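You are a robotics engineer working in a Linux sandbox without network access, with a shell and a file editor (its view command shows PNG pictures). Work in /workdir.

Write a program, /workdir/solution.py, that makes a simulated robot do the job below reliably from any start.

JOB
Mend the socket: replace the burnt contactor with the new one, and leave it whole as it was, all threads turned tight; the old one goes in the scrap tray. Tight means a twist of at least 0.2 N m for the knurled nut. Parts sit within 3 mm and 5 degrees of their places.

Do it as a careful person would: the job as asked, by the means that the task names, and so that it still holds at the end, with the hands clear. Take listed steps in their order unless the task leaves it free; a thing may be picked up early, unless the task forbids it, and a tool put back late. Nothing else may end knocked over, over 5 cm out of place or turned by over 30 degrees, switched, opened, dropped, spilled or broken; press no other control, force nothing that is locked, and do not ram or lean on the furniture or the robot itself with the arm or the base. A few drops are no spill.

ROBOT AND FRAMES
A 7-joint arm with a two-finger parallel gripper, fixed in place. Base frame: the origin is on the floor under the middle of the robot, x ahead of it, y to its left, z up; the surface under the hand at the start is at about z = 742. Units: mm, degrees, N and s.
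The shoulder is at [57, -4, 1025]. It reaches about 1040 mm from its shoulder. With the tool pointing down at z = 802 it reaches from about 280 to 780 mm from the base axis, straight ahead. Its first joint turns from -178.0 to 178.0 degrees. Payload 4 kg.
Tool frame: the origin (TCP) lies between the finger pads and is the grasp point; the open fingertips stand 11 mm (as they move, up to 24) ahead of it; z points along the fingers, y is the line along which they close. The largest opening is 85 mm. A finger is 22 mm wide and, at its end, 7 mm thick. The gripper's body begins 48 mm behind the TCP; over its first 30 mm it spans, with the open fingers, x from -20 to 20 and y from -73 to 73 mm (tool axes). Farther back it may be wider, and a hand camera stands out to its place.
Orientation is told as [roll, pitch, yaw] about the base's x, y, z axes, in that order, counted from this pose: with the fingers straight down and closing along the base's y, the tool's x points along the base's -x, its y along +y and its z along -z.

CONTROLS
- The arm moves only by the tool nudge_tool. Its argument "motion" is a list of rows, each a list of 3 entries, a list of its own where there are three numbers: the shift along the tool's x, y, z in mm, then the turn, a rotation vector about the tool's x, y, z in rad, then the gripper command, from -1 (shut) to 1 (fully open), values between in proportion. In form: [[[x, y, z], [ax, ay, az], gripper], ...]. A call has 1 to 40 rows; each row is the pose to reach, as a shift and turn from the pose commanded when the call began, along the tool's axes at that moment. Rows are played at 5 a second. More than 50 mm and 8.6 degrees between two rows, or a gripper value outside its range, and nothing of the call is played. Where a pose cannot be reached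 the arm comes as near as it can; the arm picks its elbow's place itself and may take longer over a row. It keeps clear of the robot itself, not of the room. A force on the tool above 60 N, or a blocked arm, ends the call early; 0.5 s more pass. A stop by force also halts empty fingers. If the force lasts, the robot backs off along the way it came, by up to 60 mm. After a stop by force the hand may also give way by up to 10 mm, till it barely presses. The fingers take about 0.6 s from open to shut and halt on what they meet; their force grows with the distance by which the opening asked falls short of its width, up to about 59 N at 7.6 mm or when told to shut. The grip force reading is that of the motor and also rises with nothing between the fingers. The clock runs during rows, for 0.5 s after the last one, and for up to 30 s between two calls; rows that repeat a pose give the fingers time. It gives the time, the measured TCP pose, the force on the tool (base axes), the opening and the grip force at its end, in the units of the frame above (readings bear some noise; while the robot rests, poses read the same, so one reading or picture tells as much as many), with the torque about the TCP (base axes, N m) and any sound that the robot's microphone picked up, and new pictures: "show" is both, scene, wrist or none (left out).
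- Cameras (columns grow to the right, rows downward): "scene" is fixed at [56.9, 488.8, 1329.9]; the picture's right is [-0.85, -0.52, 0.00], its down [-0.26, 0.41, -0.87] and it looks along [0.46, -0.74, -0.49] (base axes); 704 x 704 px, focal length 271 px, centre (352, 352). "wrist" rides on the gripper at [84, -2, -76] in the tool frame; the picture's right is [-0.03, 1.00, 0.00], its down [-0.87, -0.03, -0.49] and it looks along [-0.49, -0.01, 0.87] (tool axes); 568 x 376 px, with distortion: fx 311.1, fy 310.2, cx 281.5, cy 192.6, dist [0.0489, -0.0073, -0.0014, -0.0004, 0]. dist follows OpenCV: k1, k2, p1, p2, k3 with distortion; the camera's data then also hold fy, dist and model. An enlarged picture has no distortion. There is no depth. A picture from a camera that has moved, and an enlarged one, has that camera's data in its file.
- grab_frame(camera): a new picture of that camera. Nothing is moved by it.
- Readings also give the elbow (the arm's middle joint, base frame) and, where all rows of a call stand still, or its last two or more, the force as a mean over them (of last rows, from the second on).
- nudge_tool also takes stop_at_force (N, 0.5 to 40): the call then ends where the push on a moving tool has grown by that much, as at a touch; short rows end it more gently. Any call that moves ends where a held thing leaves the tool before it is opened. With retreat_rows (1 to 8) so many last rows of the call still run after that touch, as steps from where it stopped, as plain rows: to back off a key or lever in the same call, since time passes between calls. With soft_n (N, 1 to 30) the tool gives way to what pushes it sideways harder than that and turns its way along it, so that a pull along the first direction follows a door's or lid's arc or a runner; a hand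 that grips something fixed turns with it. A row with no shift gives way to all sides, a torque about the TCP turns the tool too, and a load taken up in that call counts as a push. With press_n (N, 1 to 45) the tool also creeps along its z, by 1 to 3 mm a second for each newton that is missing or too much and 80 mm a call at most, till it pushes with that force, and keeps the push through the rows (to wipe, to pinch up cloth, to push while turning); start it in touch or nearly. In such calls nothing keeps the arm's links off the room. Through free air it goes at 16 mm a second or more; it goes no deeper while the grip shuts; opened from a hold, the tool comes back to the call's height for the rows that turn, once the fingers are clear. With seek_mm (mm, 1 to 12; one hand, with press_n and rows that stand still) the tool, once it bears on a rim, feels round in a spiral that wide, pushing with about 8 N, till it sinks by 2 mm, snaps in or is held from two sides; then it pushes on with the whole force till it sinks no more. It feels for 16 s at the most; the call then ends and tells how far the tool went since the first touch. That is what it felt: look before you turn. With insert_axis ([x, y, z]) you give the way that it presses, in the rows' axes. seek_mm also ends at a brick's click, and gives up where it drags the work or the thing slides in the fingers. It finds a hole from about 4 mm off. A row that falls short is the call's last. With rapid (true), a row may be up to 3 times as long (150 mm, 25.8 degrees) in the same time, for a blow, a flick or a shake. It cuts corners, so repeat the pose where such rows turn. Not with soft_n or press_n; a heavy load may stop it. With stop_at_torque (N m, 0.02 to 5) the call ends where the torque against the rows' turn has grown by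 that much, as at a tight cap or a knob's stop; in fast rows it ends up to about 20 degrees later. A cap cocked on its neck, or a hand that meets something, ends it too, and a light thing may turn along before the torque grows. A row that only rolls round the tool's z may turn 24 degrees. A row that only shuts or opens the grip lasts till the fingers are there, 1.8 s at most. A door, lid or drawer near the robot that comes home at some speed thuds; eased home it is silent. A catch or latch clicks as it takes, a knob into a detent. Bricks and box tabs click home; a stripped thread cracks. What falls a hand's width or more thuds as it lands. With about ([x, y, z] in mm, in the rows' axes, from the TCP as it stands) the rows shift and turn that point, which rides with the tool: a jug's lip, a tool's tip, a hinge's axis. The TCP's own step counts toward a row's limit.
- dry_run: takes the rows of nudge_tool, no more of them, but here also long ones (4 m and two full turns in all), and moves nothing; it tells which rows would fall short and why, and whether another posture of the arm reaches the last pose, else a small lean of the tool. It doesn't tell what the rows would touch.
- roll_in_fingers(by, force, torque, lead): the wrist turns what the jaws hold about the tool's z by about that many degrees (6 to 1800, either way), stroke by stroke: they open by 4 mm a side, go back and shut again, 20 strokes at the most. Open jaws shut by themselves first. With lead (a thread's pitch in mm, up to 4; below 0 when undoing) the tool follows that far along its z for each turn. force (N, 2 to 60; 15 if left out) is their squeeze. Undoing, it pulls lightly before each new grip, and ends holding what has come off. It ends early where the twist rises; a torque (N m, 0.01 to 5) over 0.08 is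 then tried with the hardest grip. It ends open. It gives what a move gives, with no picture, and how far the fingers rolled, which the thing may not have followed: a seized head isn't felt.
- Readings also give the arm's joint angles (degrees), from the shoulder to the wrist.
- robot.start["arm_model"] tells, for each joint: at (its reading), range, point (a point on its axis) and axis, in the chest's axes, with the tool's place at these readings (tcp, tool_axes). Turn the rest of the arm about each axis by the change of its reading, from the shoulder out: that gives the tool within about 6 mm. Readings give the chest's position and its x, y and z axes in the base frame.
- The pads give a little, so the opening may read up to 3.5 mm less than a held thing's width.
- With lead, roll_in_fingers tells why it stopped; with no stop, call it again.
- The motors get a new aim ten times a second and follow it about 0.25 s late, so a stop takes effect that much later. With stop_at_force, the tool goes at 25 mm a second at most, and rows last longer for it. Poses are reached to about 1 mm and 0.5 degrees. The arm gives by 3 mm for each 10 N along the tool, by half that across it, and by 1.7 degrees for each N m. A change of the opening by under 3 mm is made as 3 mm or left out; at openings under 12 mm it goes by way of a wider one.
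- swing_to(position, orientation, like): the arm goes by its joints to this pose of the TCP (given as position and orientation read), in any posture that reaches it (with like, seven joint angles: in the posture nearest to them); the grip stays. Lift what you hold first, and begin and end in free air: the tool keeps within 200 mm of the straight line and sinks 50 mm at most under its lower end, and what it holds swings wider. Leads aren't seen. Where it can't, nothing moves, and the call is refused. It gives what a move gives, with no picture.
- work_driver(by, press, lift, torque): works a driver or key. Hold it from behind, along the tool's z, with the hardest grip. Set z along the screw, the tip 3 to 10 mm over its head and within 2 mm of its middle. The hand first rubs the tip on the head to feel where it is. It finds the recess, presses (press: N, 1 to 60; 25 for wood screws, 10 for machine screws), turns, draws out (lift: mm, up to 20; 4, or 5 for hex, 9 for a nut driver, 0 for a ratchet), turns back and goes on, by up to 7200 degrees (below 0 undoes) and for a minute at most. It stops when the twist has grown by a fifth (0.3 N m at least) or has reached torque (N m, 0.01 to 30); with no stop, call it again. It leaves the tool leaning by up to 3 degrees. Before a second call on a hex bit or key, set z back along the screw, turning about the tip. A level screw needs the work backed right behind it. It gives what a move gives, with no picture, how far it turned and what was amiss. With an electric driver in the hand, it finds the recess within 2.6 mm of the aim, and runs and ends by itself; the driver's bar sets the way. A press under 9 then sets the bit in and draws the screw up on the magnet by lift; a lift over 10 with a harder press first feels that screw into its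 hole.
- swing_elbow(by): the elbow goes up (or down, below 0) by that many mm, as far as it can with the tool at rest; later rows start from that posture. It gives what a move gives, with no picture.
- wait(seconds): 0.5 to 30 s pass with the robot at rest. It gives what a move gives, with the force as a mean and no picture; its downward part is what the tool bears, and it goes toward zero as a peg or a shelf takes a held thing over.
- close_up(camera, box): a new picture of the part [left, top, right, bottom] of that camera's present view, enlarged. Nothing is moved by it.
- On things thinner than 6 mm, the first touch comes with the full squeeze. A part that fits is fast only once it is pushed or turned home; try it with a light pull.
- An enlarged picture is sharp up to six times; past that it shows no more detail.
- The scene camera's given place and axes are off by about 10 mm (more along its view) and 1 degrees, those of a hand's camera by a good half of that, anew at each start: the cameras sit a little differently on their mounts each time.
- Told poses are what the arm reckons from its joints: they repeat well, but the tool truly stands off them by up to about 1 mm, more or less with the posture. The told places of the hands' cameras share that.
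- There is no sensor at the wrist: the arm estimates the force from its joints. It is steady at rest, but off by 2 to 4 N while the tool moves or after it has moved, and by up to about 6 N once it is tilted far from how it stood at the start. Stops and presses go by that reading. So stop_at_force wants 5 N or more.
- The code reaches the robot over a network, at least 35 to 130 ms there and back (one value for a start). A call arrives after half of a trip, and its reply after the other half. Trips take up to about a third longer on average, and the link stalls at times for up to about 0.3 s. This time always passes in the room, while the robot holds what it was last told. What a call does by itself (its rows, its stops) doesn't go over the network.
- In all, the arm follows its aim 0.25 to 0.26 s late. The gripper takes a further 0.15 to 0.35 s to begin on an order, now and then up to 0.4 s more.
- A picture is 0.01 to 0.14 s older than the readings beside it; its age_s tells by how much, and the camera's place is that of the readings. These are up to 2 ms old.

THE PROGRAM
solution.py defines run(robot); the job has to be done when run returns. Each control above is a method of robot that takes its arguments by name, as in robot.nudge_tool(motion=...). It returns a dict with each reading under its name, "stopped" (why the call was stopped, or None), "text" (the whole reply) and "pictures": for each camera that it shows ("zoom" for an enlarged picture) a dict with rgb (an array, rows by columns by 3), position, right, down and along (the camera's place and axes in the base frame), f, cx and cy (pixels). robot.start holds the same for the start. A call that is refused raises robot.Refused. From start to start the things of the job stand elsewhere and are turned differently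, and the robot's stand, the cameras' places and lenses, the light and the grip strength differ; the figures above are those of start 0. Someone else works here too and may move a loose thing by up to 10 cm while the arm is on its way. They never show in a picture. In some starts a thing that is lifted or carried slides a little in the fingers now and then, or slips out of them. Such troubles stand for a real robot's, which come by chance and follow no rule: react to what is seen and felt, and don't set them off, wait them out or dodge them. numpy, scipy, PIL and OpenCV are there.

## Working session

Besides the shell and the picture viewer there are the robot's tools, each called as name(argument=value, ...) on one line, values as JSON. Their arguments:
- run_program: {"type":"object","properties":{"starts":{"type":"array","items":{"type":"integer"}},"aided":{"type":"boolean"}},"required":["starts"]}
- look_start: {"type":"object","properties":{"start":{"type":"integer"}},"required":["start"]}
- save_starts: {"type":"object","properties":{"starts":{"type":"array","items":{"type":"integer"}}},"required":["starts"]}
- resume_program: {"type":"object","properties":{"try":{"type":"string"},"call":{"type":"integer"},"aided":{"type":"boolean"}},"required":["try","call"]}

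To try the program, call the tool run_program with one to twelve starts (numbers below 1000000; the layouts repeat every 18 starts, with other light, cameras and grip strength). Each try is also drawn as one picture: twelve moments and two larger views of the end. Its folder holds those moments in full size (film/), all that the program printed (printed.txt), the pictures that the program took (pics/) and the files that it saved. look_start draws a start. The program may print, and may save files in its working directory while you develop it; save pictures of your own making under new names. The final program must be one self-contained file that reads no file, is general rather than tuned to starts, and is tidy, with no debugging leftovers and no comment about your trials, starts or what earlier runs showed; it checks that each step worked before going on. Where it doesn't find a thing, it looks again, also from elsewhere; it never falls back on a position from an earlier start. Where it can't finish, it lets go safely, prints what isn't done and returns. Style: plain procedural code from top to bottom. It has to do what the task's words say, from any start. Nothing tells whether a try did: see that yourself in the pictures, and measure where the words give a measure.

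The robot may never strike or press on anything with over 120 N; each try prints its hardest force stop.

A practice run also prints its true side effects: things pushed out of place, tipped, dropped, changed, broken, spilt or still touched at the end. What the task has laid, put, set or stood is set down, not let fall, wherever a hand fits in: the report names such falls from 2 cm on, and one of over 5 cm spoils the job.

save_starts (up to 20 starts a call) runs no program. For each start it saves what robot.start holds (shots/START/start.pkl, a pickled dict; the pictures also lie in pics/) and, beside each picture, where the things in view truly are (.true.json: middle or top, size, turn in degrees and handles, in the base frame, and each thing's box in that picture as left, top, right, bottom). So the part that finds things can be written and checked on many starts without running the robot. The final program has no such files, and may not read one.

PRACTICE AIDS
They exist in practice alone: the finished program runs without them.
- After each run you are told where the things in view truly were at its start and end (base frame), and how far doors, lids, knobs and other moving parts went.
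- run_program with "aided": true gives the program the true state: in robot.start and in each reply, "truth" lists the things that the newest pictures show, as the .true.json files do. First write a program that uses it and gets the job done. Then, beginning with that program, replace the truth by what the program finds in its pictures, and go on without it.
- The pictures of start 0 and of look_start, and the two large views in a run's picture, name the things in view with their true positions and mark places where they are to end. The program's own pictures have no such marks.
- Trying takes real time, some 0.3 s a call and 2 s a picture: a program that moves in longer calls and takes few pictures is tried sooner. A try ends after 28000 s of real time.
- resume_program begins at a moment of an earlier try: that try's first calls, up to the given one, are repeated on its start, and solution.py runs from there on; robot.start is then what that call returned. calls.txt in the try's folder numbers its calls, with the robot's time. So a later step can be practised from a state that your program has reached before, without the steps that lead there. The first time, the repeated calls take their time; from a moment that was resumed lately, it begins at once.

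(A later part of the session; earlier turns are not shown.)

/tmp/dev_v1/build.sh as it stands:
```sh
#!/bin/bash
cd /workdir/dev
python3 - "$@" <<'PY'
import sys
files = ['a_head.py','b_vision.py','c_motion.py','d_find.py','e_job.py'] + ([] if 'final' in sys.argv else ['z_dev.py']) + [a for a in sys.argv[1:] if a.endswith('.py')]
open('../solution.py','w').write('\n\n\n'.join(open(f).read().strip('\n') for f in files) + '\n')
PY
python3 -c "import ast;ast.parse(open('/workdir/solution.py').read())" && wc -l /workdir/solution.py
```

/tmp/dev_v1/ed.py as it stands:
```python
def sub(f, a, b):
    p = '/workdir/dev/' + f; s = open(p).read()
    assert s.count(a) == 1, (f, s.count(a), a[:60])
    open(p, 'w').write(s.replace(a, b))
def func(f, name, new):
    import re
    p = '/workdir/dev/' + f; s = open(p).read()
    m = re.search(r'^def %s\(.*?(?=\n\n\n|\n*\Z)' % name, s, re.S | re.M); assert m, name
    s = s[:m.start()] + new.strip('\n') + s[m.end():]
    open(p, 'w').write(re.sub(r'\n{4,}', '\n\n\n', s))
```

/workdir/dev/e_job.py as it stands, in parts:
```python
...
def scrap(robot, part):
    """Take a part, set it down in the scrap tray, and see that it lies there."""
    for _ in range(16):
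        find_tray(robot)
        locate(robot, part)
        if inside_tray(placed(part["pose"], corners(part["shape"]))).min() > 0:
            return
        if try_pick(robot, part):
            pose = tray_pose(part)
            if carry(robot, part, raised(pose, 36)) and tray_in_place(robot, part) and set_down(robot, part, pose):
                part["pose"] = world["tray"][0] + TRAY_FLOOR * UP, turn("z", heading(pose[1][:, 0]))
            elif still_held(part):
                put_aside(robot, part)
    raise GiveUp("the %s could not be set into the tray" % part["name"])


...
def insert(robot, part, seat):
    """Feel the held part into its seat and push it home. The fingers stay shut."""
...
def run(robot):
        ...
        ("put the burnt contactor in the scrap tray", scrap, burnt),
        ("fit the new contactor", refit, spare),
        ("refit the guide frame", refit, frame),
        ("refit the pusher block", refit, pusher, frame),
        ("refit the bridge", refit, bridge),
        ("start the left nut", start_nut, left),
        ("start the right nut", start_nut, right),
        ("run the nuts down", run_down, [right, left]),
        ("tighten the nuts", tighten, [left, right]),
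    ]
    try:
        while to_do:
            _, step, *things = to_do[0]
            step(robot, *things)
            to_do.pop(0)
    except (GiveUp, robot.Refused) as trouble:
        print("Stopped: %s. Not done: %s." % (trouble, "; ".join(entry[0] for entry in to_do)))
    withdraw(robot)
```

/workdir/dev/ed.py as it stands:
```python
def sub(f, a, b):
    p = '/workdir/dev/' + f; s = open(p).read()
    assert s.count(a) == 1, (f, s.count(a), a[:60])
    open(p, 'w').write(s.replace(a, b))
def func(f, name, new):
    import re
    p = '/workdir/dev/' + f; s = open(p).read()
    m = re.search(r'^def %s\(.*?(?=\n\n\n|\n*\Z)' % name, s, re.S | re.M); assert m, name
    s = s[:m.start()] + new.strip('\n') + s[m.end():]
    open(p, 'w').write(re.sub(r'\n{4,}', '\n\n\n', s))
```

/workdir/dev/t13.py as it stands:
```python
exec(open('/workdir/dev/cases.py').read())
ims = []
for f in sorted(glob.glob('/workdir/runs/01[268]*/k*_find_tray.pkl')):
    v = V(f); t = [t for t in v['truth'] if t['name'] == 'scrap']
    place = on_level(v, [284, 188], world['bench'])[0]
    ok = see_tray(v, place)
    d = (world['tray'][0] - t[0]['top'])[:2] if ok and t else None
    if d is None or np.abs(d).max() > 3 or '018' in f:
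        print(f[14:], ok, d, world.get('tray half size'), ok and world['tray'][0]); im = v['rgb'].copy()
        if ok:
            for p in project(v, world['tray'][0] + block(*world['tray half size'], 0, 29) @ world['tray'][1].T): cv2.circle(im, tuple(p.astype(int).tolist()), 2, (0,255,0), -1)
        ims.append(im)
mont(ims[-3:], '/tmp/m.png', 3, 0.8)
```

run_program(starts=[23,27,29,30,31,32,33,34,35,36], aided=true)

```text
start 23: the program ran to its end; ended at 1054 s after 612 calls; force stops 0; side effects: none; picture: runs/022_start23/film.png
truly, at the start (base frame, mm): contactor middle [584.0, -58.0, 755.0], turned 139.0 degrees; guide frame middle [600.0, 205.0, 781.0], turned -95.0 degrees; pusher block middle [600.0, 205.0, 788.0], turned -95.0 degrees; finned bridge middle [600.0, 205.0, 808.0], turned -95.0 degrees; knurled nut middle [604.0, 245.0, 821.0], turned -35.0 degrees; knurled nut middle [596.0, 164.0, 820.0], turned -95.0 degrees; burnt contactor middle [600.0, 205.0, 770.0], turned -95.0 degrees; scrap top [696.0, -46.0, 747.0], turned -96.0 degrees
truly, at the end (base frame, mm): contactor middle [600.0, 205.0, 770.0], turned 85.0 degrees; guide frame middle [600.0, 205.0, 781.0], turned -95.0 degrees; pusher block middle [599.0, 205.0, 788.0], turned -95.0 degrees; finned bridge middle [600.0, 204.0, 808.0], turned -95.0 degrees; knurled nut middle [604.0, 245.0, 820.0], turned -104.0 degrees; knurled nut middle [596.0, 164.0, 820.0], turned 138.0 degrees; burnt contactor middle [696.0, -45.0, 753.0], turned -19.0 degrees; scrap tray middle [696.0, -46.0, 757.0], turned -96.0 degrees; leaflet middle [894.0, 90.0, 866.0], turned -90.0 degrees

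start 27: the program ran to its end; ended at 1056 s after 578 calls; force stops 0; side effects: none; picture: runs/022_start27/film.png
truly, at the start (base frame, mm): contactor middle [672.0, -65.0, 756.0], turned -146.0 degrees; guide frame middle [670.0, 176.0, 784.0], turned -88.0 degrees; pusher block middle [670.0, 176.0, 792.0], turned -88.0 degrees; finned bridge middle [670.0, 176.0, 812.0], turned -88.0 degrees; knurled nut middle [668.0, 219.0, 826.0], turned 41.0 degrees; knurled nut middle [671.0, 133.0, 826.0], turned -124.0 degrees; burnt contactor middle [670.0, 176.0, 772.0], turned -88.0 degrees; scrap top [768.0, -65.0, 747.0], turned -95.0 degrees
truly, at the end (base frame, mm): contactor middle [670.0, 176.0, 772.0], turned -88.0 degrees; guide frame middle [670.0, 176.0, 784.0], turned -88.0 degrees; pusher block middle [670.0, 176.0, 792.0], turned -86.0 degrees; finned bridge middle [670.0, 176.0, 812.0], turned -88.0 degrees; knurled nut middle [668.0, 219.0, 824.0], turned -138.0 degrees; knurled nut middle [671.0, 133.0, 824.0], turned 69.0 degrees; burnt contactor middle [769.0, -65.0, 754.0], turned 9.0 degrees; scrap tray middle [768.0, -65.0, 757.0], turned -95.0 degrees; leaflet middle [978.0, 253.0, 875.0], turned -86.0 degrees

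start 29: the program ran to its end; ended at 1035 s after 562 calls; force stops 0; side effects: none; picture: runs/022_start29/film.png
truly, at the start (base frame, mm): contactor middle [308.0, -361.0, 746.0], turned 167.0 degrees; guide frame middle [393.0, -527.0, 781.0], turned -180.0 degrees; pusher block middle [393.0, -527.0, 789.0], turned -180.0 degrees; finned bridge middle [393.0, -527.0, 810.0], turned -180.0 degrees; knurled nut middle [438.0, -527.0, 824.0], turned 46.0 degrees; knurled nut middle [349.0, -527.0, 823.0], turned -180.0 degrees; burnt contactor middle [393.0, -527.0, 769.0], turned -180.0 degrees; scrap top [152.0, -642.0, 742.0], turned 174.0 degrees
truly, at the end (base frame, mm): contactor middle [393.0, -527.0, 769.0], turned -180.0 degrees; guide frame middle [393.0, -527.0, 781.0], turned -180.0 degrees; pusher block middle [393.0, -528.0, 789.0], turned 180.0 degrees; finned bridge middle [393.0, -527.0, 810.0], turned 180.0 degrees; knurled nut middle [438.0, -527.0, 823.0], turned -27.0 degrees; knurled nut middle [349.0, -527.0, 823.0], turned 0.0 degrees; burnt contactor middle [172.0, -639.0, 750.0], turned -97.0 degrees; scrap top [151.0, -642.0, 742.0], turned 174.0 degrees; leaflet middle [409.0, -815.0, 881.0], turned -176.0 degrees; scrap tray middle [151.0, -642.0, 753.0], turned 174.0 degrees

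start 30: the program ran to its end; ended at 1144 s after 616 calls; force stops 0; side effects: none; picture: runs/022_start30/film.png
truly, at the start (base frame, mm): contactor middle [586.0, 155.0, 751.0], turned 4.0 degrees; guide frame middle [619.0, 342.0, 778.0], turned -94.0 degrees; pusher block middle [619.0, 342.0, 786.0], turned -94.0 degrees; finned bridge middle [619.0, 342.0, 806.0], turned -94.0 degrees; knurled nut middle [623.0, 384.0, 819.0], turned -94.0 degrees; knurled nut middle [616.0, 299.0, 819.0], turned -94.0 degrees; burnt contactor middle [619.0, 342.0, 767.0], turned -94.0 degrees; scrap top [703.0, 107.0, 742.0], turned -81.0 degrees; scrap tray middle [703.0, 107.0, 753.0], turned -81.0 degrees
truly, at the end (base frame, mm): contactor middle [619.0, 342.0, 767.0], turned 86.0 degrees; guide frame middle [619.0, 342.0, 779.0], turned -95.0 degrees; pusher block middle [620.0, 342.0, 786.0], turned -95.0 degrees; finned bridge middle [619.0, 342.0, 806.0], turned -95.0 degrees; knurled nut middle [623.0, 384.0, 819.0], turned 40.0 degrees; knurled nut middle [616.0, 299.0, 819.0], turned 84.0 degrees; burnt contactor middle [704.0, 107.0, 749.0], turned -6.0 degrees; scrap top [703.0, 107.0, 742.0], turned -81.0 degrees; scrap tray middle [703.0, 107.0, 753.0], turned -81.0 degrees; leaflet middle [916.0, 421.0, 881.0], turned -96.0 degrees

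start 31: the program ran to its end; ended at 951 s after 538 calls; force stops 0; side effects: none; picture: runs/022_start31/film.png
truly, at the start (base frame, mm): contactor middle [95.0, -425.0, 749.0], turned 132.0 degrees; guide frame middle [348.0, -537.0, 783.0], turned -179.0 degrees; pusher block middle [348.0, -537.0, 791.0], turned -179.0 degrees; finned bridge middle [348.0, -537.0, 813.0], turned -179.0 degrees; knurled nut middle [394.0, -536.0, 826.0], turned -97.0 degrees; knurled nut middle [302.0, -538.0, 828.0], turned 3.0 degrees; burnt contactor middle [348.0, -537.0, 770.0], turned -179.0 degrees; scrap top [124.0, -648.0, 742.0], turned -160.0 degrees
truly, at the end (base frame, mm): contactor middle [348.0, -537.0, 770.0], turned -179.0 degrees; guide frame middle [349.0, -537.0, 783.0], turned -179.0 degrees; pusher block middle [349.0, -537.0, 791.0], turned -179.0 degrees; finned bridge middle [348.0, -537.0, 813.0], turned -179.0 degrees; knurled nut middle [394.0, -536.0, 826.0], turned -50.0 degrees; knurled nut middle [302.0, -538.0, 826.0], turned -173.0 degrees; burnt contactor middle [125.0, -649.0, 750.0], turned -69.0 degrees; scrap top [124.0, -648.0, 742.0], turned -160.0 degrees; scrap tray middle [124.0, -648.0, 753.0], turned -160.0 degrees; leaflet middle [428.0, -829.0, 877.0], turned 174.0 degrees

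start 32: the program ran to its end; ended at 1064 s after 583 calls; force stops 0; side effects: none; picture: runs/022_start32/film.png
truly, at the start (base frame, mm): contactor middle [575.0, 176.0, 742.0], turned 104.0 degrees; guide frame middle [636.0, 329.0, 775.0], turned -90.0 degrees; pusher block middle [636.0, 329.0, 782.0], turned -90.0 degrees; finned bridge middle [636.0, 329.0, 804.0], turned -90.0 degrees; knurled nut middle [636.0, 374.0, 818.0], turned 29.0 degrees; knurled nut middle [636.0, 283.0, 818.0], turned 17.0 degrees; burnt contactor middle [636.0, 329.0, 762.0], turned -90.0 degrees; scrap top [740.0, 62.0, 735.0], turned -97.0 degrees
truly, at the end (base frame, mm): guide frame middle [636.0, 329.0, 775.0], turned -90.0 degrees; finned bridge middle [636.0, 329.0, 804.0], turned -90.0 degrees; knurled nut middle [636.0, 375.0, 817.0], turned -115.0 degrees; knurled nut middle [636.0, 283.0, 817.0], turned -101.0 degrees; burnt contactor middle [740.0, 61.0, 742.0], turned -10.0 degrees; scrap top [740.0, 62.0, 735.0], turned -97.0 degrees; leaflet middle [931.0, 245.0, 865.0], turned -96.0 degrees; scrap tray middle [740.0, 62.0, 746.0], turned -97.0 degrees

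start 33: the program ran to its end; ended at 1060 s after 605 calls; force stops 0; side effects: none; picture: runs/022_start33/film.png
truly, at the start (base frame, mm): contactor middle [426.0, -119.0, 743.0], turned 64.0 degrees; guide frame middle [633.0, 138.0, 777.0], turned -96.0 degrees; pusher block middle [633.0, 138.0, 784.0], turned -96.0 degrees; finned bridge middle [633.0, 138.0, 804.0], turned -96.0 degrees; knurled nut middle [638.0, 180.0, 817.0], turned -92.0 degrees; knurled nut middle [629.0, 96.0, 818.0], turned -116.0 degrees; burnt contactor middle [633.0, 138.0, 765.0], turned -96.0 degrees; scrap top [714.0, -114.0, 740.0], turned -94.0 degrees; scrap tray middle [714.0, -114.0, 750.0], turned -94.0 degrees
truly, at the end (base frame, mm): guide frame middle [633.0, 138.0, 777.0], turned -97.0 degrees; finned bridge middle [633.0, 137.0, 804.0], turned -96.0 degrees; knurled nut middle [638.0, 180.0, 816.0], turned 179.0 degrees; knurled nut middle [629.0, 96.0, 816.0], turned -138.0 degrees; burnt contactor middle [715.0, -115.0, 747.0], turned 5.0 degrees; scrap top [714.0, -114.0, 740.0], turned -94.0 degrees; scrap tray middle [714.0, -114.0, 750.0], turned -94.0 degrees; leaflet middle [927.0, 87.0, 862.0], turned -86.0 degrees

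start 34: the program ran to its end; ended at 1329 s after 738 calls; force stops 0; side effects: none; picture: runs/022_start34/film.png
truly, at the start (base frame, mm): contactor middle [493.0, 220.0, 745.0], turned -37.0 degrees; guide frame middle [617.0, 270.0, 778.0], turned -94.0 degrees; pusher block middle [617.0, 270.0, 786.0], turned -94.0 degrees; finned bridge middle [617.0, 270.0, 806.0], turned -94.0 degrees; knurled nut middle [620.0, 312.0, 819.0], turned -176.0 degrees; knurled nut middle [614.0, 229.0, 819.0], turned -138.0 degrees; burnt contactor middle [617.0, 270.0, 767.0], turned -94.0 degrees; scrap top [702.0, 38.0, 742.0], turned -107.0 degrees
truly, at the end (base frame, mm): contactor middle [617.0, 271.0, 767.0], turned -94.0 degrees; guide frame middle [617.0, 270.0, 778.0], turned -94.0 degrees; pusher block middle [616.0, 270.0, 786.0], turned -95.0 degrees; finned bridge middle [617.0, 270.0, 806.0], turned -94.0 degrees; knurled nut middle [620.0, 312.0, 818.0], turned -10.0 degrees; knurled nut middle [614.0, 229.0, 818.0], turned -67.0 degrees; burnt contactor middle [703.0, 38.0, 749.0], turned -17.0 degrees; scrap top [702.0, 38.0, 742.0], turned -107.0 degrees; scrap tray middle [702.0, 38.0, 753.0], turned -107.0 degrees; leaflet middle [910.0, 329.0, 863.0], turned -107.0 degrees

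start 35: the program ran to its end; ended at 1043 s after 561 calls; force stops 0; side effects: none; picture: runs/022_start35/film.png
truly, at the start (base frame, mm): contactor middle [637.0, 115.0, 760.0], turned -109.0 degrees; guide frame middle [661.0, 310.0, 786.0], turned -90.0 degrees; pusher block middle [661.0, 310.0, 793.0], turned -90.0 degrees; finned bridge middle [661.0, 310.0, 813.0], turned -90.0 degrees; knurled nut middle [661.0, 351.0, 825.0], turned -90.0 degrees; knurled nut middle [662.0, 270.0, 825.0], turned -128.0 degrees; burnt contactor middle [661.0, 310.0, 775.0], turned -90.0 degrees; scrap top [765.0, 48.0, 752.0], turned -78.0 degrees
truly, at the end (base frame, mm): contactor middle [661.0, 311.0, 775.0], turned -90.0 degrees; guide frame middle [661.0, 311.0, 787.0], turned -90.0 degrees; pusher block middle [662.0, 311.0, 794.0], turned -90.0 degrees; finned bridge middle [661.0, 311.0, 813.0], turned -90.0 degrees; knurled nut middle [661.0, 351.0, 825.0], turned 71.0 degrees; knurled nut middle [662.0, 270.0, 825.0], turned 119.0 degrees; burnt contactor middle [766.0, 48.0, 758.0], turned 19.0 degrees; scrap top [765.0, 48.0, 752.0], turned -78.0 degrees; leaflet middle [911.0, 411.0, 883.0], turned -103.0 degrees; scrap tray middle [765.0, 48.0, 763.0], turned -78.0 degrees

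start 36: the program ran to its end; ended at 1081 s after 588 calls; force stops 0; side effects: none; picture: runs/022_start36/film.png
truly, at the start (base frame, mm): contactor middle [503.0, -26.0, 755.0], turned 178.0 degrees; guide frame middle [603.0, 170.0, 786.0], turned -95.0 degrees; finned bridge middle [603.0, 170.0, 816.0], turned -95.0 degrees; knurled nut middle [607.0, 216.0, 829.0], turned -95.0 degrees; knurled nut middle [599.0, 125.0, 830.0], turned 46.0 degrees; burnt contactor middle [603.0, 170.0, 773.0], turned -95.0 degrees; scrap top [663.0, -83.0, 746.0], turned -86.0 degrees; scrap tray middle [663.0, -83.0, 756.0], turned -86.0 degrees
truly, at the end (base frame, mm): guide frame middle [603.0, 171.0, 786.0], turned -95.0 degrees; finned bridge middle [603.0, 171.0, 815.0], turned -95.0 degrees; knurled nut middle [607.0, 216.0, 829.0], turned 69.0 degrees; knurled nut middle [599.0, 125.0, 829.0], turned -4.0 degrees; burnt contactor middle [663.0, -83.0, 753.0], turned 7.0 degrees; scrap top [664.0, -83.0, 746.0], turned -86.0 degrees; scrap tray middle [664.0, -83.0, 756.0], turned -86.0 degrees; leaflet middle [885.0, 84.0, 882.0], turned -94.0 degrees
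```

```bash
cd /workdir/dev; ./S 22; ./N 22
```

```text
23 : S2 0°q.87 584:feel-finned OK
27 : S2 0°q.77 530:feel-guide 562:feel-pusher 610:feel-finned OK
29 : S2 0°q.97 | 431:SLIP-guide S2 0°q.98 530:feel-guide 610:feel-finned OK
30 : S2 0°q.77 549:!take 553:!see_part 107°q.35 S3 0°q.97 OK
31 : S1 6°q.91 5°q.95 506:feel-guide 570:feel-finned OK
32 : S3 6°q.97 6°q.97 | 572:SLIP-finned S3 0°q.94 OK
33 : S3 0°q.99 | 478:SLIP-guide 483:!take OK
34 : S2 0°q.96 | 194:SLIP-left 196:!set_down | 196:SLIP-left S2 178°q.84 90°q.82 | 735:SLIP-left S3 94°q.37 79°q.25 67°q.79 OK
35 : S3 0°q.83 543:feel-guide 606:feel-finned OK
36 : S3 0°q.80 579:feel-pusher 620:feel-finned OK
23 s0.945 seat 806.9 [(797.0, 0), (807.0, 0), (807.0, 0)]
    l g4.4@0.6 g3.9@0.6 g2.0@3.1 T0.60@5.77 T0.60@5.81 g-0.9@5.8
    r g4.7@0.6 g4.0@0.6 g2.6@3.1 T0.23@5.77 T0.60@5.80 g-0.4@5.8
27 s0.999 seat 810.3 [(801.0, 0), (811.0, 0), (811.0, 0)]
    l g7.3@0.6 g6.9@0.6 g1.2@6.4 T0.46@7.44 T0.60@7.63 g0.8@7.6
    r g7.0@0.6 g6.8@0.6 g1.5@6.5 T0.50@7.13 T0.60@7.15 g0.6@7.2
29 s1.038 seat 808.9 [(798.0, 0), (809.0, 0), (809.0, 0)]
    l g5.7@0.6 g5.6@0.6 g1.3@4.7 T0.60@5.94 T0.60@5.95 g0.1@5.9
    r g5.3@0.6 g5.2@0.6 g1.0@4.8 T0.60@5.88 T0.60@5.94 g0.1@5.9
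30 s1.001 seat 806.1 [(795.0, 0), (805.0, 0), (805.0, 0)]
    l g5.8@0.6 g6.1@0.6 g1.0@5.6 T0.60@6.87 T0.60@6.91 g0.0@6.9
    r g6.3@0.6 g6.3@0.6 g0.9@5.6 T0.60@6.73 T0.60@6.77 g0.0@6.8
31 s1.074 seat 811.4 [(801.0, 0), (812.0, 0), (812.0, 0)]
    l g5.1@0.6 g4.9@0.6 g0.9@4.7 T0.60@5.44 T0.60@5.45 g0.2@5.4
    r g5.7@0.6 g5.7@0.6 g1.9@4.8 T0.60@5.41 T0.60@5.43 g0.7@5.4
32 s1.063 seat 802.8 [(792.0, 0), (803.0, 0), (803.0, 0)]
    l g5.2@0.6 g5.5@0.6 g1.3@4.7 T0.60@5.96 T0.60@6.00 g-0.2@6.0
    r g5.3@0.6 g5.2@0.6 g1.3@4.7 T0.60@5.89 T0.60@5.93 g-0.4@5.9
33 s0.980 seat 802.7 [(793.0, 0), (803.0, 0), (803.0, 0)]
    l g6.0@0.6 g5.7@0.6 g1.4@4.8 T0.60@6.86 T0.60@6.90 g-0.5@6.9
    r g6.1@0.6 g5.4@0.6 g1.4@4.8 T0.27@6.79 T0.60@6.88 g-0.6@6.9
34 s0.978 seat 804.7 [(795.0, 0), (805.0, 0), (805.0, 0)]
    l g5.8@0.6 g6.1@0.6 g1.0@5.6 T0.60@7.25 T0.60@7.29 g-0.9@7.3
    r g5.9@0.6 g6.0@0.6 g0.9@5.6 T0.60@7.20 T0.60@7.23 g-0.7@7.2
35 s0.943 seat 811.9 [(802.0, 0), (812.0, 0), (812.0, 0)]
    l g6.1@0.6 g5.9@0.6 g1.7@4.7 T0.60@5.96 T0.60@5.97 g0.7@6.0
    r g6.0@0.6 g6.0@0.6 g1.4@4.7 T0.60@5.91 T0.60@5.94 g0.5@5.9
36 s1.071 seat 814.4 [(804.0, 0), (814.0, 0), (814.0, 0)]
    l g6.3@0.6 g6.3@0.6 g1.7@5.6 T0.60@6.80 T0.60@6.80 g0.3@6.8
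    r g5.6@0.6 g5.7@0.6 g0.8@5.6 T0.60@6.74 T0.60@6.77 g-0.2@6.8
```

```bash
cd /workdir/dev; ./C 22_29 0 2000 | awk '/> scrap/,/< scrap/' | grep -vE "best_pose|locate|find_tray$" | tail -27 | cut -c1-150; python3 t13.py >/dev/null; sed -i 's/01\[268\]/02[2-9]/; s/ or .018. in f//' t13.py; python3 t13.py
```

```text
424.7  11 {9} [392.9,-526.5,785.9] [-0.2,0.0,-179.7] F [0.5,0.9,1.3] op 60.5 0.0
427.5  1 [392.9,-526.7,786.1] [-0.1,0.0,-179.8] F [-0.1,0.4,0.2] op 47.5 95.7
429.4 PIC k033_see_hold ('burnt contactor',[393,-526,769],761,-180,0)
429.4 < see_hold True hold=<[0.5 -0.3 24.9] T[-0.1 0 0 ]>
429.4  5 [393.1,-526.4,804.5] [-0.1,0.0,-179.7] F [-2.5,-0.6,-1.6] op 47.5 95.4
431.2 < take True hold=<[0.5 -0.3 24.9] T[-0.1 0 0 ]>
431.2  23 [166.7,-635.8,809.1] [0.0,0.1,-101.7] F [-0.7,-0.5,-1.2] op 37.4 0.0 row 22: the held thing left the tool; the commanded pose is now the mea
436.1  25 [138.3,-553.2,1092.6] [0.0,30.2,98.1] F [-0.5,0.4,0.2] op 37.4 0.4
441.9 . swing 0 [138.3,-553.3,1092.1] [0.0,30.1,98.2] F [-0.8,0.0,0.2] op 37.4 0.1
442.8  1 [138.3,-553.3,1092.2] [0.0,30.1,98.2] F [-0.7,0.0,0.2] op 37.4 0.0
443.6  1 [138.3,-553.3,1092.2] [0.0,30.1,98.2] F [-0.7,-0.1,0.1] op 85.3 0.0
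445.0 PIC k034_find_tray ('burnt contactor',[172,-639,750],742,-97,0) ('scrap tray',[151,-642,753],738,174,0)
445.0 < see_tray True
445.0  2 [151.7,-546.9,1092.0] [0.1,30.1,99.5] F [0.1,-0.3,0.0] op 85.3 0.0
446.2  1 [151.8,-547.0,1092.4] [0.0,30.1,99.5] F [0.0,-0.3,0.0] op 85.3 0.1
447.0 < sightings ([171.4 -639.5 749.1],[165. -602.5 769.4]) pose=None
447.0  8 [183.7,-645.1,940.1] [0.0,-0.2,99.8] F [-1.3,-1.5,-0.9] op 85.3 0.1
450.7  1 [183.8,-645.7,915.2] [0.0,-0.1,99.8] F [-1.0,-1.1,1.9] op 85.3 0.1
451.7 PIC k036_views_round
451.7  17 [160.0,-646.6,915.3] [-0.2,0.0,-20.4] F [0.0,-0.7,-0.7] op 85.3 0.1
455.8  1 [160.0,-646.6,914.9] [-0.2,0.0,-20.3] F [-0.1,-0.5,-0.6] op 85.3 0.0
456.6 PIC k037_views_round
456.6  31 [170.8,-626.3,914.8] [0.1,-0.2,-140.1] F [-2.5,0.2,0.0] op 85.3 0.1
463.6  1 [170.8,-626.4,914.8] [0.1,-0.2,-140.2] F [-2.4,0.2,0.3] op 85.3 0.0
464.4 PIC k038_views_round
464.4 < any_pose (<[171.5 -638.9 742.3] [-0.1 0.1 82.8]>,0.98) pose=None cpu 3
464.4 < scrap pose=<[171.5 -638.9 742.3] [-0.1 0.1 82.8]>Traceback (most recent call last):
  File "/workdir/dev/t13.py", line 13, in <module>
    mont(ims[-3:], '/tmp/m.png', 3, 0.8)
    ~~~~^^^^^^^^^^^^^^^^^^^^^^^^^^^^^^^^
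  File "/workdir/dev/mont.py", line 6, in mont
    w=max(i.width for i in ims);h=max(i.height for i in ims)
ValueError: max() iterable argument is empty
```

```bash
cd /workdir/dev; cat > /tmp/e.py <<'EOF'
import sys; sys.path.insert(0, '/workdir/dev')
from ed import *
sub('e_job.py', '''        ("tighten the nuts", tighten, [left, right]),
''', '''        ("tighten the nuts", tighten, [left, right]),
        ("see that the burnt contactor is still in the tray", scrap, burnt),
''')
sub('e_job.py', '''    """Take a part, set it down in the scrap tray, and see that it lies there."""''', '''    """See that a part lies in the scrap tray; till it does, take it and set it down there."""''')
EOF
python3 /tmp/e.py; ./build.sh chaos.py; cp -r /workdir/dev /workdir/old/dev_v2
```

```text
1750 /workdir/solution.py
```

run_program(starts=[37,38,39,40,41,42,43,44,45,46], aided=true)

```text
start 37: the program ran to its end; ended at 1749 s after 946 calls; force stops 0; side effects: none; picture: runs/023_start37/film.png
truly, at the start (base frame, mm): contactor middle [598.0, 74.0, 761.0], turned 31.0 degrees; guide frame middle [685.0, 294.0, 788.0], turned -95.0 degrees; pusher block middle [685.0, 294.0, 796.0], turned -95.0 degrees; finned bridge middle [685.0, 294.0, 816.0], turned -95.0 degrees; knurled nut middle [689.0, 336.0, 828.0], turned -95.0 degrees; knurled nut middle [681.0, 251.0, 830.0], turned 67.0 degrees; burnt contactor middle [685.0, 294.0, 776.0], turned -95.0 degrees; scrap top [768.0, 46.0, 751.0], turned -100.0 degrees
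truly, at the end (base frame, mm): contactor middle [685.0, 294.0, 776.0], turned 85.0 degrees; guide frame middle [685.0, 294.0, 788.0], turned -95.0 degrees; pusher block middle [684.0, 294.0, 796.0], turned -94.0 degrees; finned bridge middle [685.0, 293.0, 816.0], turned -95.0 degrees; knurled nut middle [689.0, 336.0, 828.0], turned 112.0 degrees; knurled nut middle [681.0, 251.0, 828.0], turned -91.0 degrees; burnt contactor middle [767.0, 41.0, 758.0], turned -11.0 degrees; scrap top [766.0, 40.0, 751.0], turned -98.0 degrees; scrap tray middle [766.0, 40.0, 762.0], turned -98.0 degrees; leaflet middle [969.0, 195.0, 886.0], turned -91.0 degrees

start 38: the program ran to its end; ended at 1602 s after 856 calls; force stops 0; side effects: none; picture: runs/023_start38/film.png
truly, at the start (base frame, mm): contactor middle [546.0, 34.0, 754.0], turned -38.0 degrees; guide frame middle [572.0, 313.0, 783.0], turned -83.0 degrees; pusher block middle [572.0, 313.0, 791.0], turned -83.0 degrees; finned bridge middle [572.0, 313.0, 812.0], turned -83.0 degrees; knurled nut middle [567.0, 357.0, 825.0], turned -83.0 degrees; knurled nut middle [577.0, 269.0, 826.0], turned 81.0 degrees; burnt contactor middle [572.0, 313.0, 771.0], turned -83.0 degrees; scrap top [688.0, 89.0, 744.0], turned -75.0 degrees
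truly, at the end (base frame, mm): contactor middle [572.0, 312.0, 771.0], turned -83.0 degrees; guide frame middle [572.0, 313.0, 783.0], turned -84.0 degrees; pusher block middle [572.0, 313.0, 791.0], turned -84.0 degrees; finned bridge middle [572.0, 313.0, 812.0], turned 97.0 degrees; knurled nut middle [567.0, 357.0, 825.0], turned 114.0 degrees; knurled nut middle [577.0, 269.0, 825.0], turned -116.0 degrees; burnt contactor middle [689.0, 90.0, 751.0], turned 23.0 degrees; scrap top [688.0, 89.0, 744.0], turned -75.0 degrees; scrap tray middle [688.0, 89.0, 754.0], turned -75.0 degrees; leaflet middle [895.0, 301.0, 863.0], turned -88.0 degrees

start 39: the program ran to its end; ended at 1143 s after 611 calls; force stops 0; side effects: none; picture: runs/023_start39/film.png
truly, at the start (base frame, mm): contactor middle [511.0, 208.0, 749.0], turned -80.0 degrees; guide frame middle [671.0, 256.0, 782.0], turned -95.0 degrees; pusher block middle [671.0, 256.0, 789.0], turned -95.0 degrees; finned bridge middle [671.0, 256.0, 808.0], turned -95.0 degrees; knurled nut middle [674.0, 297.0, 822.0], turned 7.0 degrees; knurled nut middle [667.0, 214.0, 820.0], turned -95.0 degrees; burnt contactor middle [671.0, 256.0, 770.0], turned -95.0 degrees; scrap top [732.0, 18.0, 746.0], turned -104.0 degrees; scrap tray middle [732.0, 18.0, 757.0], turned -104.0 degrees
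truly, at the end (base frame, mm): contactor middle [671.0, 255.0, 770.0], turned -95.0 degrees; guide frame middle [671.0, 255.0, 782.0], turned -94.0 degrees; pusher block middle [671.0, 255.0, 789.0], turned -94.0 degrees; finned bridge middle [671.0, 255.0, 808.0], turned -94.0 degrees; knurled nut middle [674.0, 297.0, 820.0], turned 171.0 degrees; knurled nut middle [667.0, 214.0, 820.0], turned 35.0 degrees; burnt contactor middle [715.0, 33.0, 753.0], turned -13.0 degrees; scrap top [732.0, 18.0, 746.0], turned -104.0 degrees; scrap tray middle [732.0, 18.0, 757.0], turned -104.0 degrees; leaflet middle [958.0, 142.0, 883.0], turned -99.0 degrees

start 40: the program ran to its end; ended at 1833 s after 856 calls; force stops 0; side effects: none; picture: runs/023_start40/film.png
truly, at the start (base frame, mm): contactor middle [83.0, -429.0, 755.0], turned -90.0 degrees; guide frame middle [275.0, -546.0, 784.0], turned 178.0 degrees; pusher block middle [275.0, -546.0, 791.0], turned 178.0 degrees; finned bridge middle [275.0, -546.0, 811.0], turned 178.0 degrees; knurled nut middle [317.0, -547.0, 824.0], turned -124.0 degrees; knurled nut middle [234.0, -544.0, 825.0], turned 165.0 degrees; burnt contactor middle [275.0, -546.0, 773.0], turned 178.0 degrees; scrap top [7.0, -655.0, 748.0], turned 180.0 degrees
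truly, at the end (base frame, mm): guide frame middle [276.0, -546.0, 784.0], turned 178.0 degrees; finned bridge middle [276.0, -546.0, 811.0], turned 178.0 degrees; knurled nut middle [554.0, -610.0, 764.0], turned 81.0 degrees; knurled nut middle [227.0, -376.0, 758.0], turned 145.0 degrees; burnt contactor middle [7.0, -656.0, 755.0], turned -80.0 degrees; scrap top [7.0, -655.0, 748.0], turned 180.0 degrees
Stopped: the left nut is nowhere in sight. Not done: start the left nut; start the right nut; run the nuts down; tighten the nuts; see that the burnt contactor is still in the tray.

start 41: the program ran to its end; ended at 754 s after 390 calls; force stops 0; side effects: none; picture: runs/023_start41/film.png
truly, at the start (base frame, mm): contactor middle [584.0, -58.0, 755.0], turned 139.0 degrees; guide frame middle [600.0, 205.0, 781.0], turned -95.0 degrees; pusher block middle [600.0, 205.0, 788.0], turned -95.0 degrees; finned bridge middle [600.0, 205.0, 808.0], turned -95.0 degrees; knurled nut middle [604.0, 245.0, 821.0], turned -35.0 degrees; knurled nut middle [596.0, 164.0, 820.0], turned -95.0 degrees; burnt contactor middle [600.0, 205.0, 770.0], turned -95.0 degrees; scrap top [696.0, -46.0, 747.0], turned -96.0 degrees; scrap tray middle [696.0, -46.0, 757.0], turned -96.0 degrees
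truly, at the end (base frame, mm): contactor middle [584.0, -58.0, 755.0], turned 139.0 degrees; guide frame middle [339.0, 404.0, 747.0], turned -95.0 degrees; pusher block middle [343.0, 223.0, 752.0], turned -95.0 degrees; finned bridge middle [443.0, 372.0, 753.0], turned -95.0 degrees; knurled nut middle [427.0, 165.0, 755.0], turned 179.0 degrees; knurled nut middle [437.0, 268.0, 755.0], turned 124.0 degrees; burnt contactor middle [694.0, -40.0, 753.0], turned -22.0 degrees; scrap top [696.0, -46.0, 747.0], turned -96.0 degrees; scrap tray middle [696.0, -46.0, 757.0], turned -96.0 degrees; leaflet middle [894.0, 90.0, 866.0], turned -90.0 degrees
Stopped: the arm did not get to [696. -46. 816.]. Not done: put the burnt contactor in the scrap tray; fit the new contactor; refit the guide frame; refit the pusher block; refit the bridge; start the left nut; start the right nut; run the nuts down; tighten the nuts; see that the burnt contactor is still in the tray.

start 42: the program ran to its end; ended at 1231 s after 679 calls; force stops 0; side effects: none; picture: runs/023_start42/film.png
truly, at the start (base frame, mm): contactor middle [523.0, 94.0, 761.0], turned 9.0 degrees; guide frame middle [550.0, 339.0, 787.0], turned -84.0 degrees; pusher block middle [550.0, 339.0, 794.0], turned -84.0 degrees; finned bridge middle [550.0, 339.0, 814.0], turned -84.0 degrees; knurled nut middle [546.0, 380.0, 826.0], turned -84.0 degrees; knurled nut middle [555.0, 298.0, 826.0], turned 108.0 degrees; burnt contactor middle [550.0, 339.0, 776.0], turned -84.0 degrees; scrap top [666.0, 124.0, 752.0], turned -100.0 degrees; scrap tray middle [666.0, 124.0, 763.0], turned -100.0 degrees
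truly, at the end (base frame, mm): guide frame middle [550.0, 339.0, 787.0], turned -84.0 degrees; finned bridge middle [550.0, 340.0, 814.0], turned -84.0 degrees; knurled nut middle [546.0, 380.0, 826.0], turned 49.0 degrees; knurled nut middle [555.0, 298.0, 826.0], turned 53.0 degrees; burnt contactor middle [667.0, 125.0, 759.0], turned -10.0 degrees; scrap top [666.0, 124.0, 752.0], turned -100.0 degrees; scrap tray middle [666.0, 124.0, 763.0], turned -100.0 degrees; leaflet middle [843.0, 275.0, 871.0], turned -88.0 degrees

start 43: the program ran to its end; ended at 1647 s after 881 calls; force stops 0; side effects: none; picture: runs/023_start43/film.png
truly, at the start (base frame, mm): contactor middle [470.0, 194.0, 740.0], turned 125.0 degrees; guide frame middle [580.0, 334.0, 776.0], turned -92.0 degrees; pusher block middle [580.0, 334.0, 784.0], turned -92.0 degrees; finned bridge middle [580.0, 334.0, 805.0], turned -92.0 degrees; knurled nut middle [582.0, 379.0, 819.0], turned -80.0 degrees; knurled nut middle [579.0, 288.0, 818.0], turned -92.0 degrees; burnt contactor middle [580.0, 334.0, 763.0], turned -92.0 degrees; scrap top [667.0, 80.0, 736.0], turned -108.0 degrees; scrap tray middle [667.0, 80.0, 747.0], turned -108.0 degrees
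truly, at the end (base frame, mm): contactor middle [581.0, 334.0, 763.0], turned 88.0 degrees; guide frame middle [581.0, 334.0, 776.0], turned -92.0 degrees; pusher block middle [581.0, 334.0, 784.0], turned -92.0 degrees; finned bridge middle [580.0, 334.0, 805.0], turned -93.0 degrees; knurled nut middle [582.0, 379.0, 818.0], turned -179.0 degrees; knurled nut middle [579.0, 288.0, 818.0], turned 115.0 degrees; burnt contactor middle [668.0, 80.0, 744.0], turned -18.0 degrees; scrap top [667.0, 80.0, 736.0], turned -108.0 degrees; scrap tray middle [667.0, 80.0, 747.0], turned -108.0 degrees; leaflet middle [868.0, 320.0, 871.0], turned -88.0 degrees

start 44: the program ran to its end; ended at 1242 s after 696 calls; force stops 0; side effects: none; picture: runs/023_start44/film.png
truly, at the start (base frame, mm): contactor middle [392.0, 336.0, 748.0], turned -139.0 degrees; guide frame middle [599.0, 316.0, 779.0], turned -87.0 degrees; pusher block middle [599.0, 316.0, 786.0], turned -87.0 degrees; finned bridge middle [599.0, 316.0, 805.0], turned -87.0 degrees; knurled nut middle [597.0, 356.0, 817.0], turned -87.0 degrees; knurled nut middle [601.0, 276.0, 817.0], turned -87.0 degrees; burnt contactor middle [599.0, 316.0, 768.0], turned -87.0 degrees; scrap top [724.0, 90.0, 745.0], turned -102.0 degrees
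truly, at the end (base frame, mm): guide frame middle [599.0, 316.0, 779.0], turned -87.0 degrees; pusher block middle [600.0, 316.0, 786.0], turned -87.0 degrees; finned bridge middle [598.0, 317.0, 805.0], turned -87.0 degrees; knurled nut middle [597.0, 356.0, 817.0], turned -91.0 degrees; knurled nut middle [601.0, 276.0, 817.0], turned -95.0 degrees; burnt contactor middle [725.0, 90.0, 752.0], turned -12.0 degrees; scrap top [724.0, 90.0, 745.0], turned -102.0 degrees; scrap tray middle [724.0, 90.0, 756.0], turned -102.0 degrees; leaflet middle [834.0, 382.0, 874.0], turned -97.0 degrees

start 45: the program ran to its end; ended at 522 s after 221 calls; force stops 0; side effects: none; picture: runs/023_start45/film.png
truly, at the start (base frame, mm): contactor middle [672.0, -65.0, 756.0], turned -146.0 degrees; guide frame middle [670.0, 176.0, 784.0], turned -88.0 degrees; pusher block middle [670.0, 176.0, 792.0], turned -88.0 degrees; finned bridge middle [670.0, 176.0, 812.0], turned -88.0 degrees; knurled nut middle [668.0, 219.0, 826.0], turned 41.0 degrees; knurled nut middle [671.0, 133.0, 826.0], turned -124.0 degrees; burnt contactor middle [670.0, 176.0, 772.0], turned -88.0 degrees; scrap top [768.0, -65.0, 747.0], turned -95.0 degrees
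truly, at the end (base frame, mm): contactor middle [672.0, -65.0, 756.0], turned -146.0 degrees; guide frame middle [670.0, 176.0, 784.0], turned -88.0 degrees; pusher block middle [670.0, 176.0, 792.0], turned -88.0 degrees; finned bridge middle [670.0, 176.0, 812.0], turned -88.0 degrees; knurled nut middle [495.0, 195.0, 757.0], turned -96.0 degrees; knurled nut middle [505.0, 55.0, 757.0], turned 17.0 degrees; burnt contactor middle [670.0, 176.0, 772.0], turned -88.0 degrees; scrap top [768.0, -65.0, 747.0], turned -95.0 degrees; scrap tray middle [768.0, -65.0, 757.0], turned -95.0 degrees
Stopped: the arm did not get to [503.  40. 805.]. Not done: undo the right nut; take off the bridge; take off the pusher block; take off the guide frame; put the burnt contactor in the scrap tray; fit the new contactor; refit the guide frame; refit the pusher block; refit the bridge; start the left nut; start the right nut; run the nuts down; tighten the nuts; see that the burnt contactor is still in the tray.

start 46: the program ran to its end; ended at 1256 s after 697 calls; force stops 0; side effects: none; picture: runs/023_start46/film.png
truly, at the start (base frame, mm): contactor middle [465.0, 184.0, 757.0], turned -90.0 degrees; guide frame middle [590.0, 325.0, 791.0], turned -84.0 degrees; pusher block middle [590.0, 325.0, 799.0], turned -84.0 degrees; finned bridge middle [590.0, 325.0, 820.0], turned -84.0 degrees; knurled nut middle [585.0, 369.0, 832.0], turned -84.0 degrees; knurled nut middle [595.0, 282.0, 832.0], turned -84.0 degrees; burnt contactor middle [590.0, 325.0, 779.0], turned -84.0 degrees; scrap top [697.0, 89.0, 754.0], turned -64.0 degrees; scrap tray middle [697.0, 89.0, 764.0], turned -64.0 degrees; leaflet middle [869.0, 266.0, 880.0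], turned -81.0 degrees
truly, at the end (base frame, mm): contactor middle [591.0, 326.0, 779.0], turned -84.0 degrees; guide frame middle [591.0, 326.0, 791.0], turned -84.0 degrees; pusher block middle [591.0, 326.0, 799.0], turned -84.0 degrees; finned bridge middle [591.0, 325.0, 820.0], turned -84.0 degrees; knurled nut middle [585.0, 369.0, 832.0], turned -133.0 degrees; knurled nut middle [595.0, 282.0, 832.0], turned -112.0 degrees; burnt contactor middle [697.0, 90.0, 761.0], turned 27.0 degrees; scrap top [697.0, 89.0, 754.0], turned -64.0 degrees; scrap tray middle [697.0, 89.0, 764.0], turned -64.0 degrees; leaflet middle [869.0, 266.0, 880.0], turned -81.0 degrees
```

```bash
cd /workdir/dev; ./S 23
```

```text
37 : S3 0°q.84 | 397:toss-guide S3 139°q.92 139°q.91 0°q.96 | 526:drop-guide 532:!set_down S3 180°q1 | 601:toss-guide S3 180°q.96 | 657:drop-guide S3 180°q.96 718:ELBOW 721:!set_down 735:ELBOW 90°q.96 785:ELBOW | 786:drop-guide 786:ELBOW 793:!set_down S2 0°q.99 956:feel-pusher | 1003:drop-left S3 179°q.84 | 1045:drop-left 1052:!take 68°q.87 91°q.47 S3 96°q.34 67°q.89 | 1193:drop-left 1199:!take | 1210:drop-left S3 0°q.85 OK
38 : S2 0°q.83 | 188:toss-left S3 180°q.84 | 241:drop-left 248:!take 90°q.86 | 288:drop-left S2 90°q.82 | 504:drop-finned 511:!take | 522:toss-finned S2 180°q.94 578:ELBOW 0°q.96 0°q.93 | 678:drop-pusher S1 0°q.88 878:feel-guide | 925:toss-finned S2 0°q.97 | 977:toss-finned S3 158°q.93 1029:!take 159°q.92 1080:!see_hold 1082:!set_down | 1082:drop-finned S1 0°q.99 OK
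39 : S1 0°q.97 | 434:drop-guide S3 1°q.82 550:!take 555:!see_part none S2 1°q.93 | 610:toss-pusher S3 0°q.91 711:feel-finned OK
40 : S3 8°q.99 | 356:toss-guide 367:!take 370:!see_part 150°q.29 S3 94°q.39 89°q.33 0°q.96 8°q.99 | 566:drop-new 572:!take 8°q.99 | 637:drop-guide S3 0°q.98 | 745:drop-finned 751:!take 784:!see_part 90°q.50 90°q.85 | 873:toss-left S3 105°q.41 85°q.35 83°q.32 S3 151°q.31 148°q.10 S3 92°q.28 80°q.30 96°q.23 S3 67°q.66 | 1138:drop-left S3 96°q.26 98°q.36 98°q.36 S3 92°q.30 149°q.09 S3 104°q.32 96°q.39 S3 96°q.43 93°q.23 S2 89°q.30 S3 85°q.08 65°q.12 70°q.05 1488:BLOCK 1499:BLOCK S3 95°q.23 91°q.31 S3 S3 92°q.05 91°q.08 S0 S3 85°q.29 90°q.25 S3 107°q.39 S1 67°q.32 S2 78°q.26 S1 S2 1779:BLOCK 1780:BLOCK 72°q.28 69°q.25 : the left nut is nowhere in sight. Not done: start the left nut; star
41 : S1 0°q.80 | 186:drop-left S3 1°q.85 | 237:drop-left S3 0°q.86 | 467:drop-pusher S1 0°q.89 | 540:toss-guide S3 1°q.92 | 625:toss-guide S3 0°q.98 | 676:drop-guide S2 0°q.99 726:BLOCK 734:BLOCK : the arm did not get to [696. -46. 816.]. Not done: put the burnt con
42 : S3 0°q.81 606:feel-finned 616:!see_part none S3 179°q.86 90°q.87 OK
43 : S2 1°q.96 | 317:toss-right S3 180°q.82 | 372:drop-right S3 90°q.82 | 545:drop-guide S3 93°q.42 84°q.33 162°q.97 162°q.98 | 819:toss-finned S3 none none none S2 180°q.96 930:ELBOW 0°q.90 | 982:toss-finned S3 180°q.87 1038:ELBOW 0°q.90 1116:feel-finned | 1179:drop-right 1185:!take OK
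44 : S1 0°q.98 | 486:drop-new 492:!take | 533:drop-guide S3 0°q.99 | 579:drop-guide 585:!take | 595:drop-guide S3 0°q.91 655:feel-guide 666:!see_part none S1 1°q.92 732:feel-pusher 766:feel-finned | 825:drop-right 832:!take OK
45 : S2 1°q.83 | 304:toss-right S3 80°q.41 97°q.24 77°q.33 S2 S3 90°q.21 S3 97°q.18 67°q.80 496:BLOCK 503:BLOCK 504:BLOCK : the arm did not get to [503.  40. 805.]. Not done: undo the right nu
46 : S3 0°q.96 | 414:drop-guide S2 180°q.98 | 536:drop-new S3 0°q.99 622:feel-guide | 638:drop-pusher 644:!take 688:!take 691:!see_part 143°q.08 S1 0°q.95 769:feel-finned OK
```

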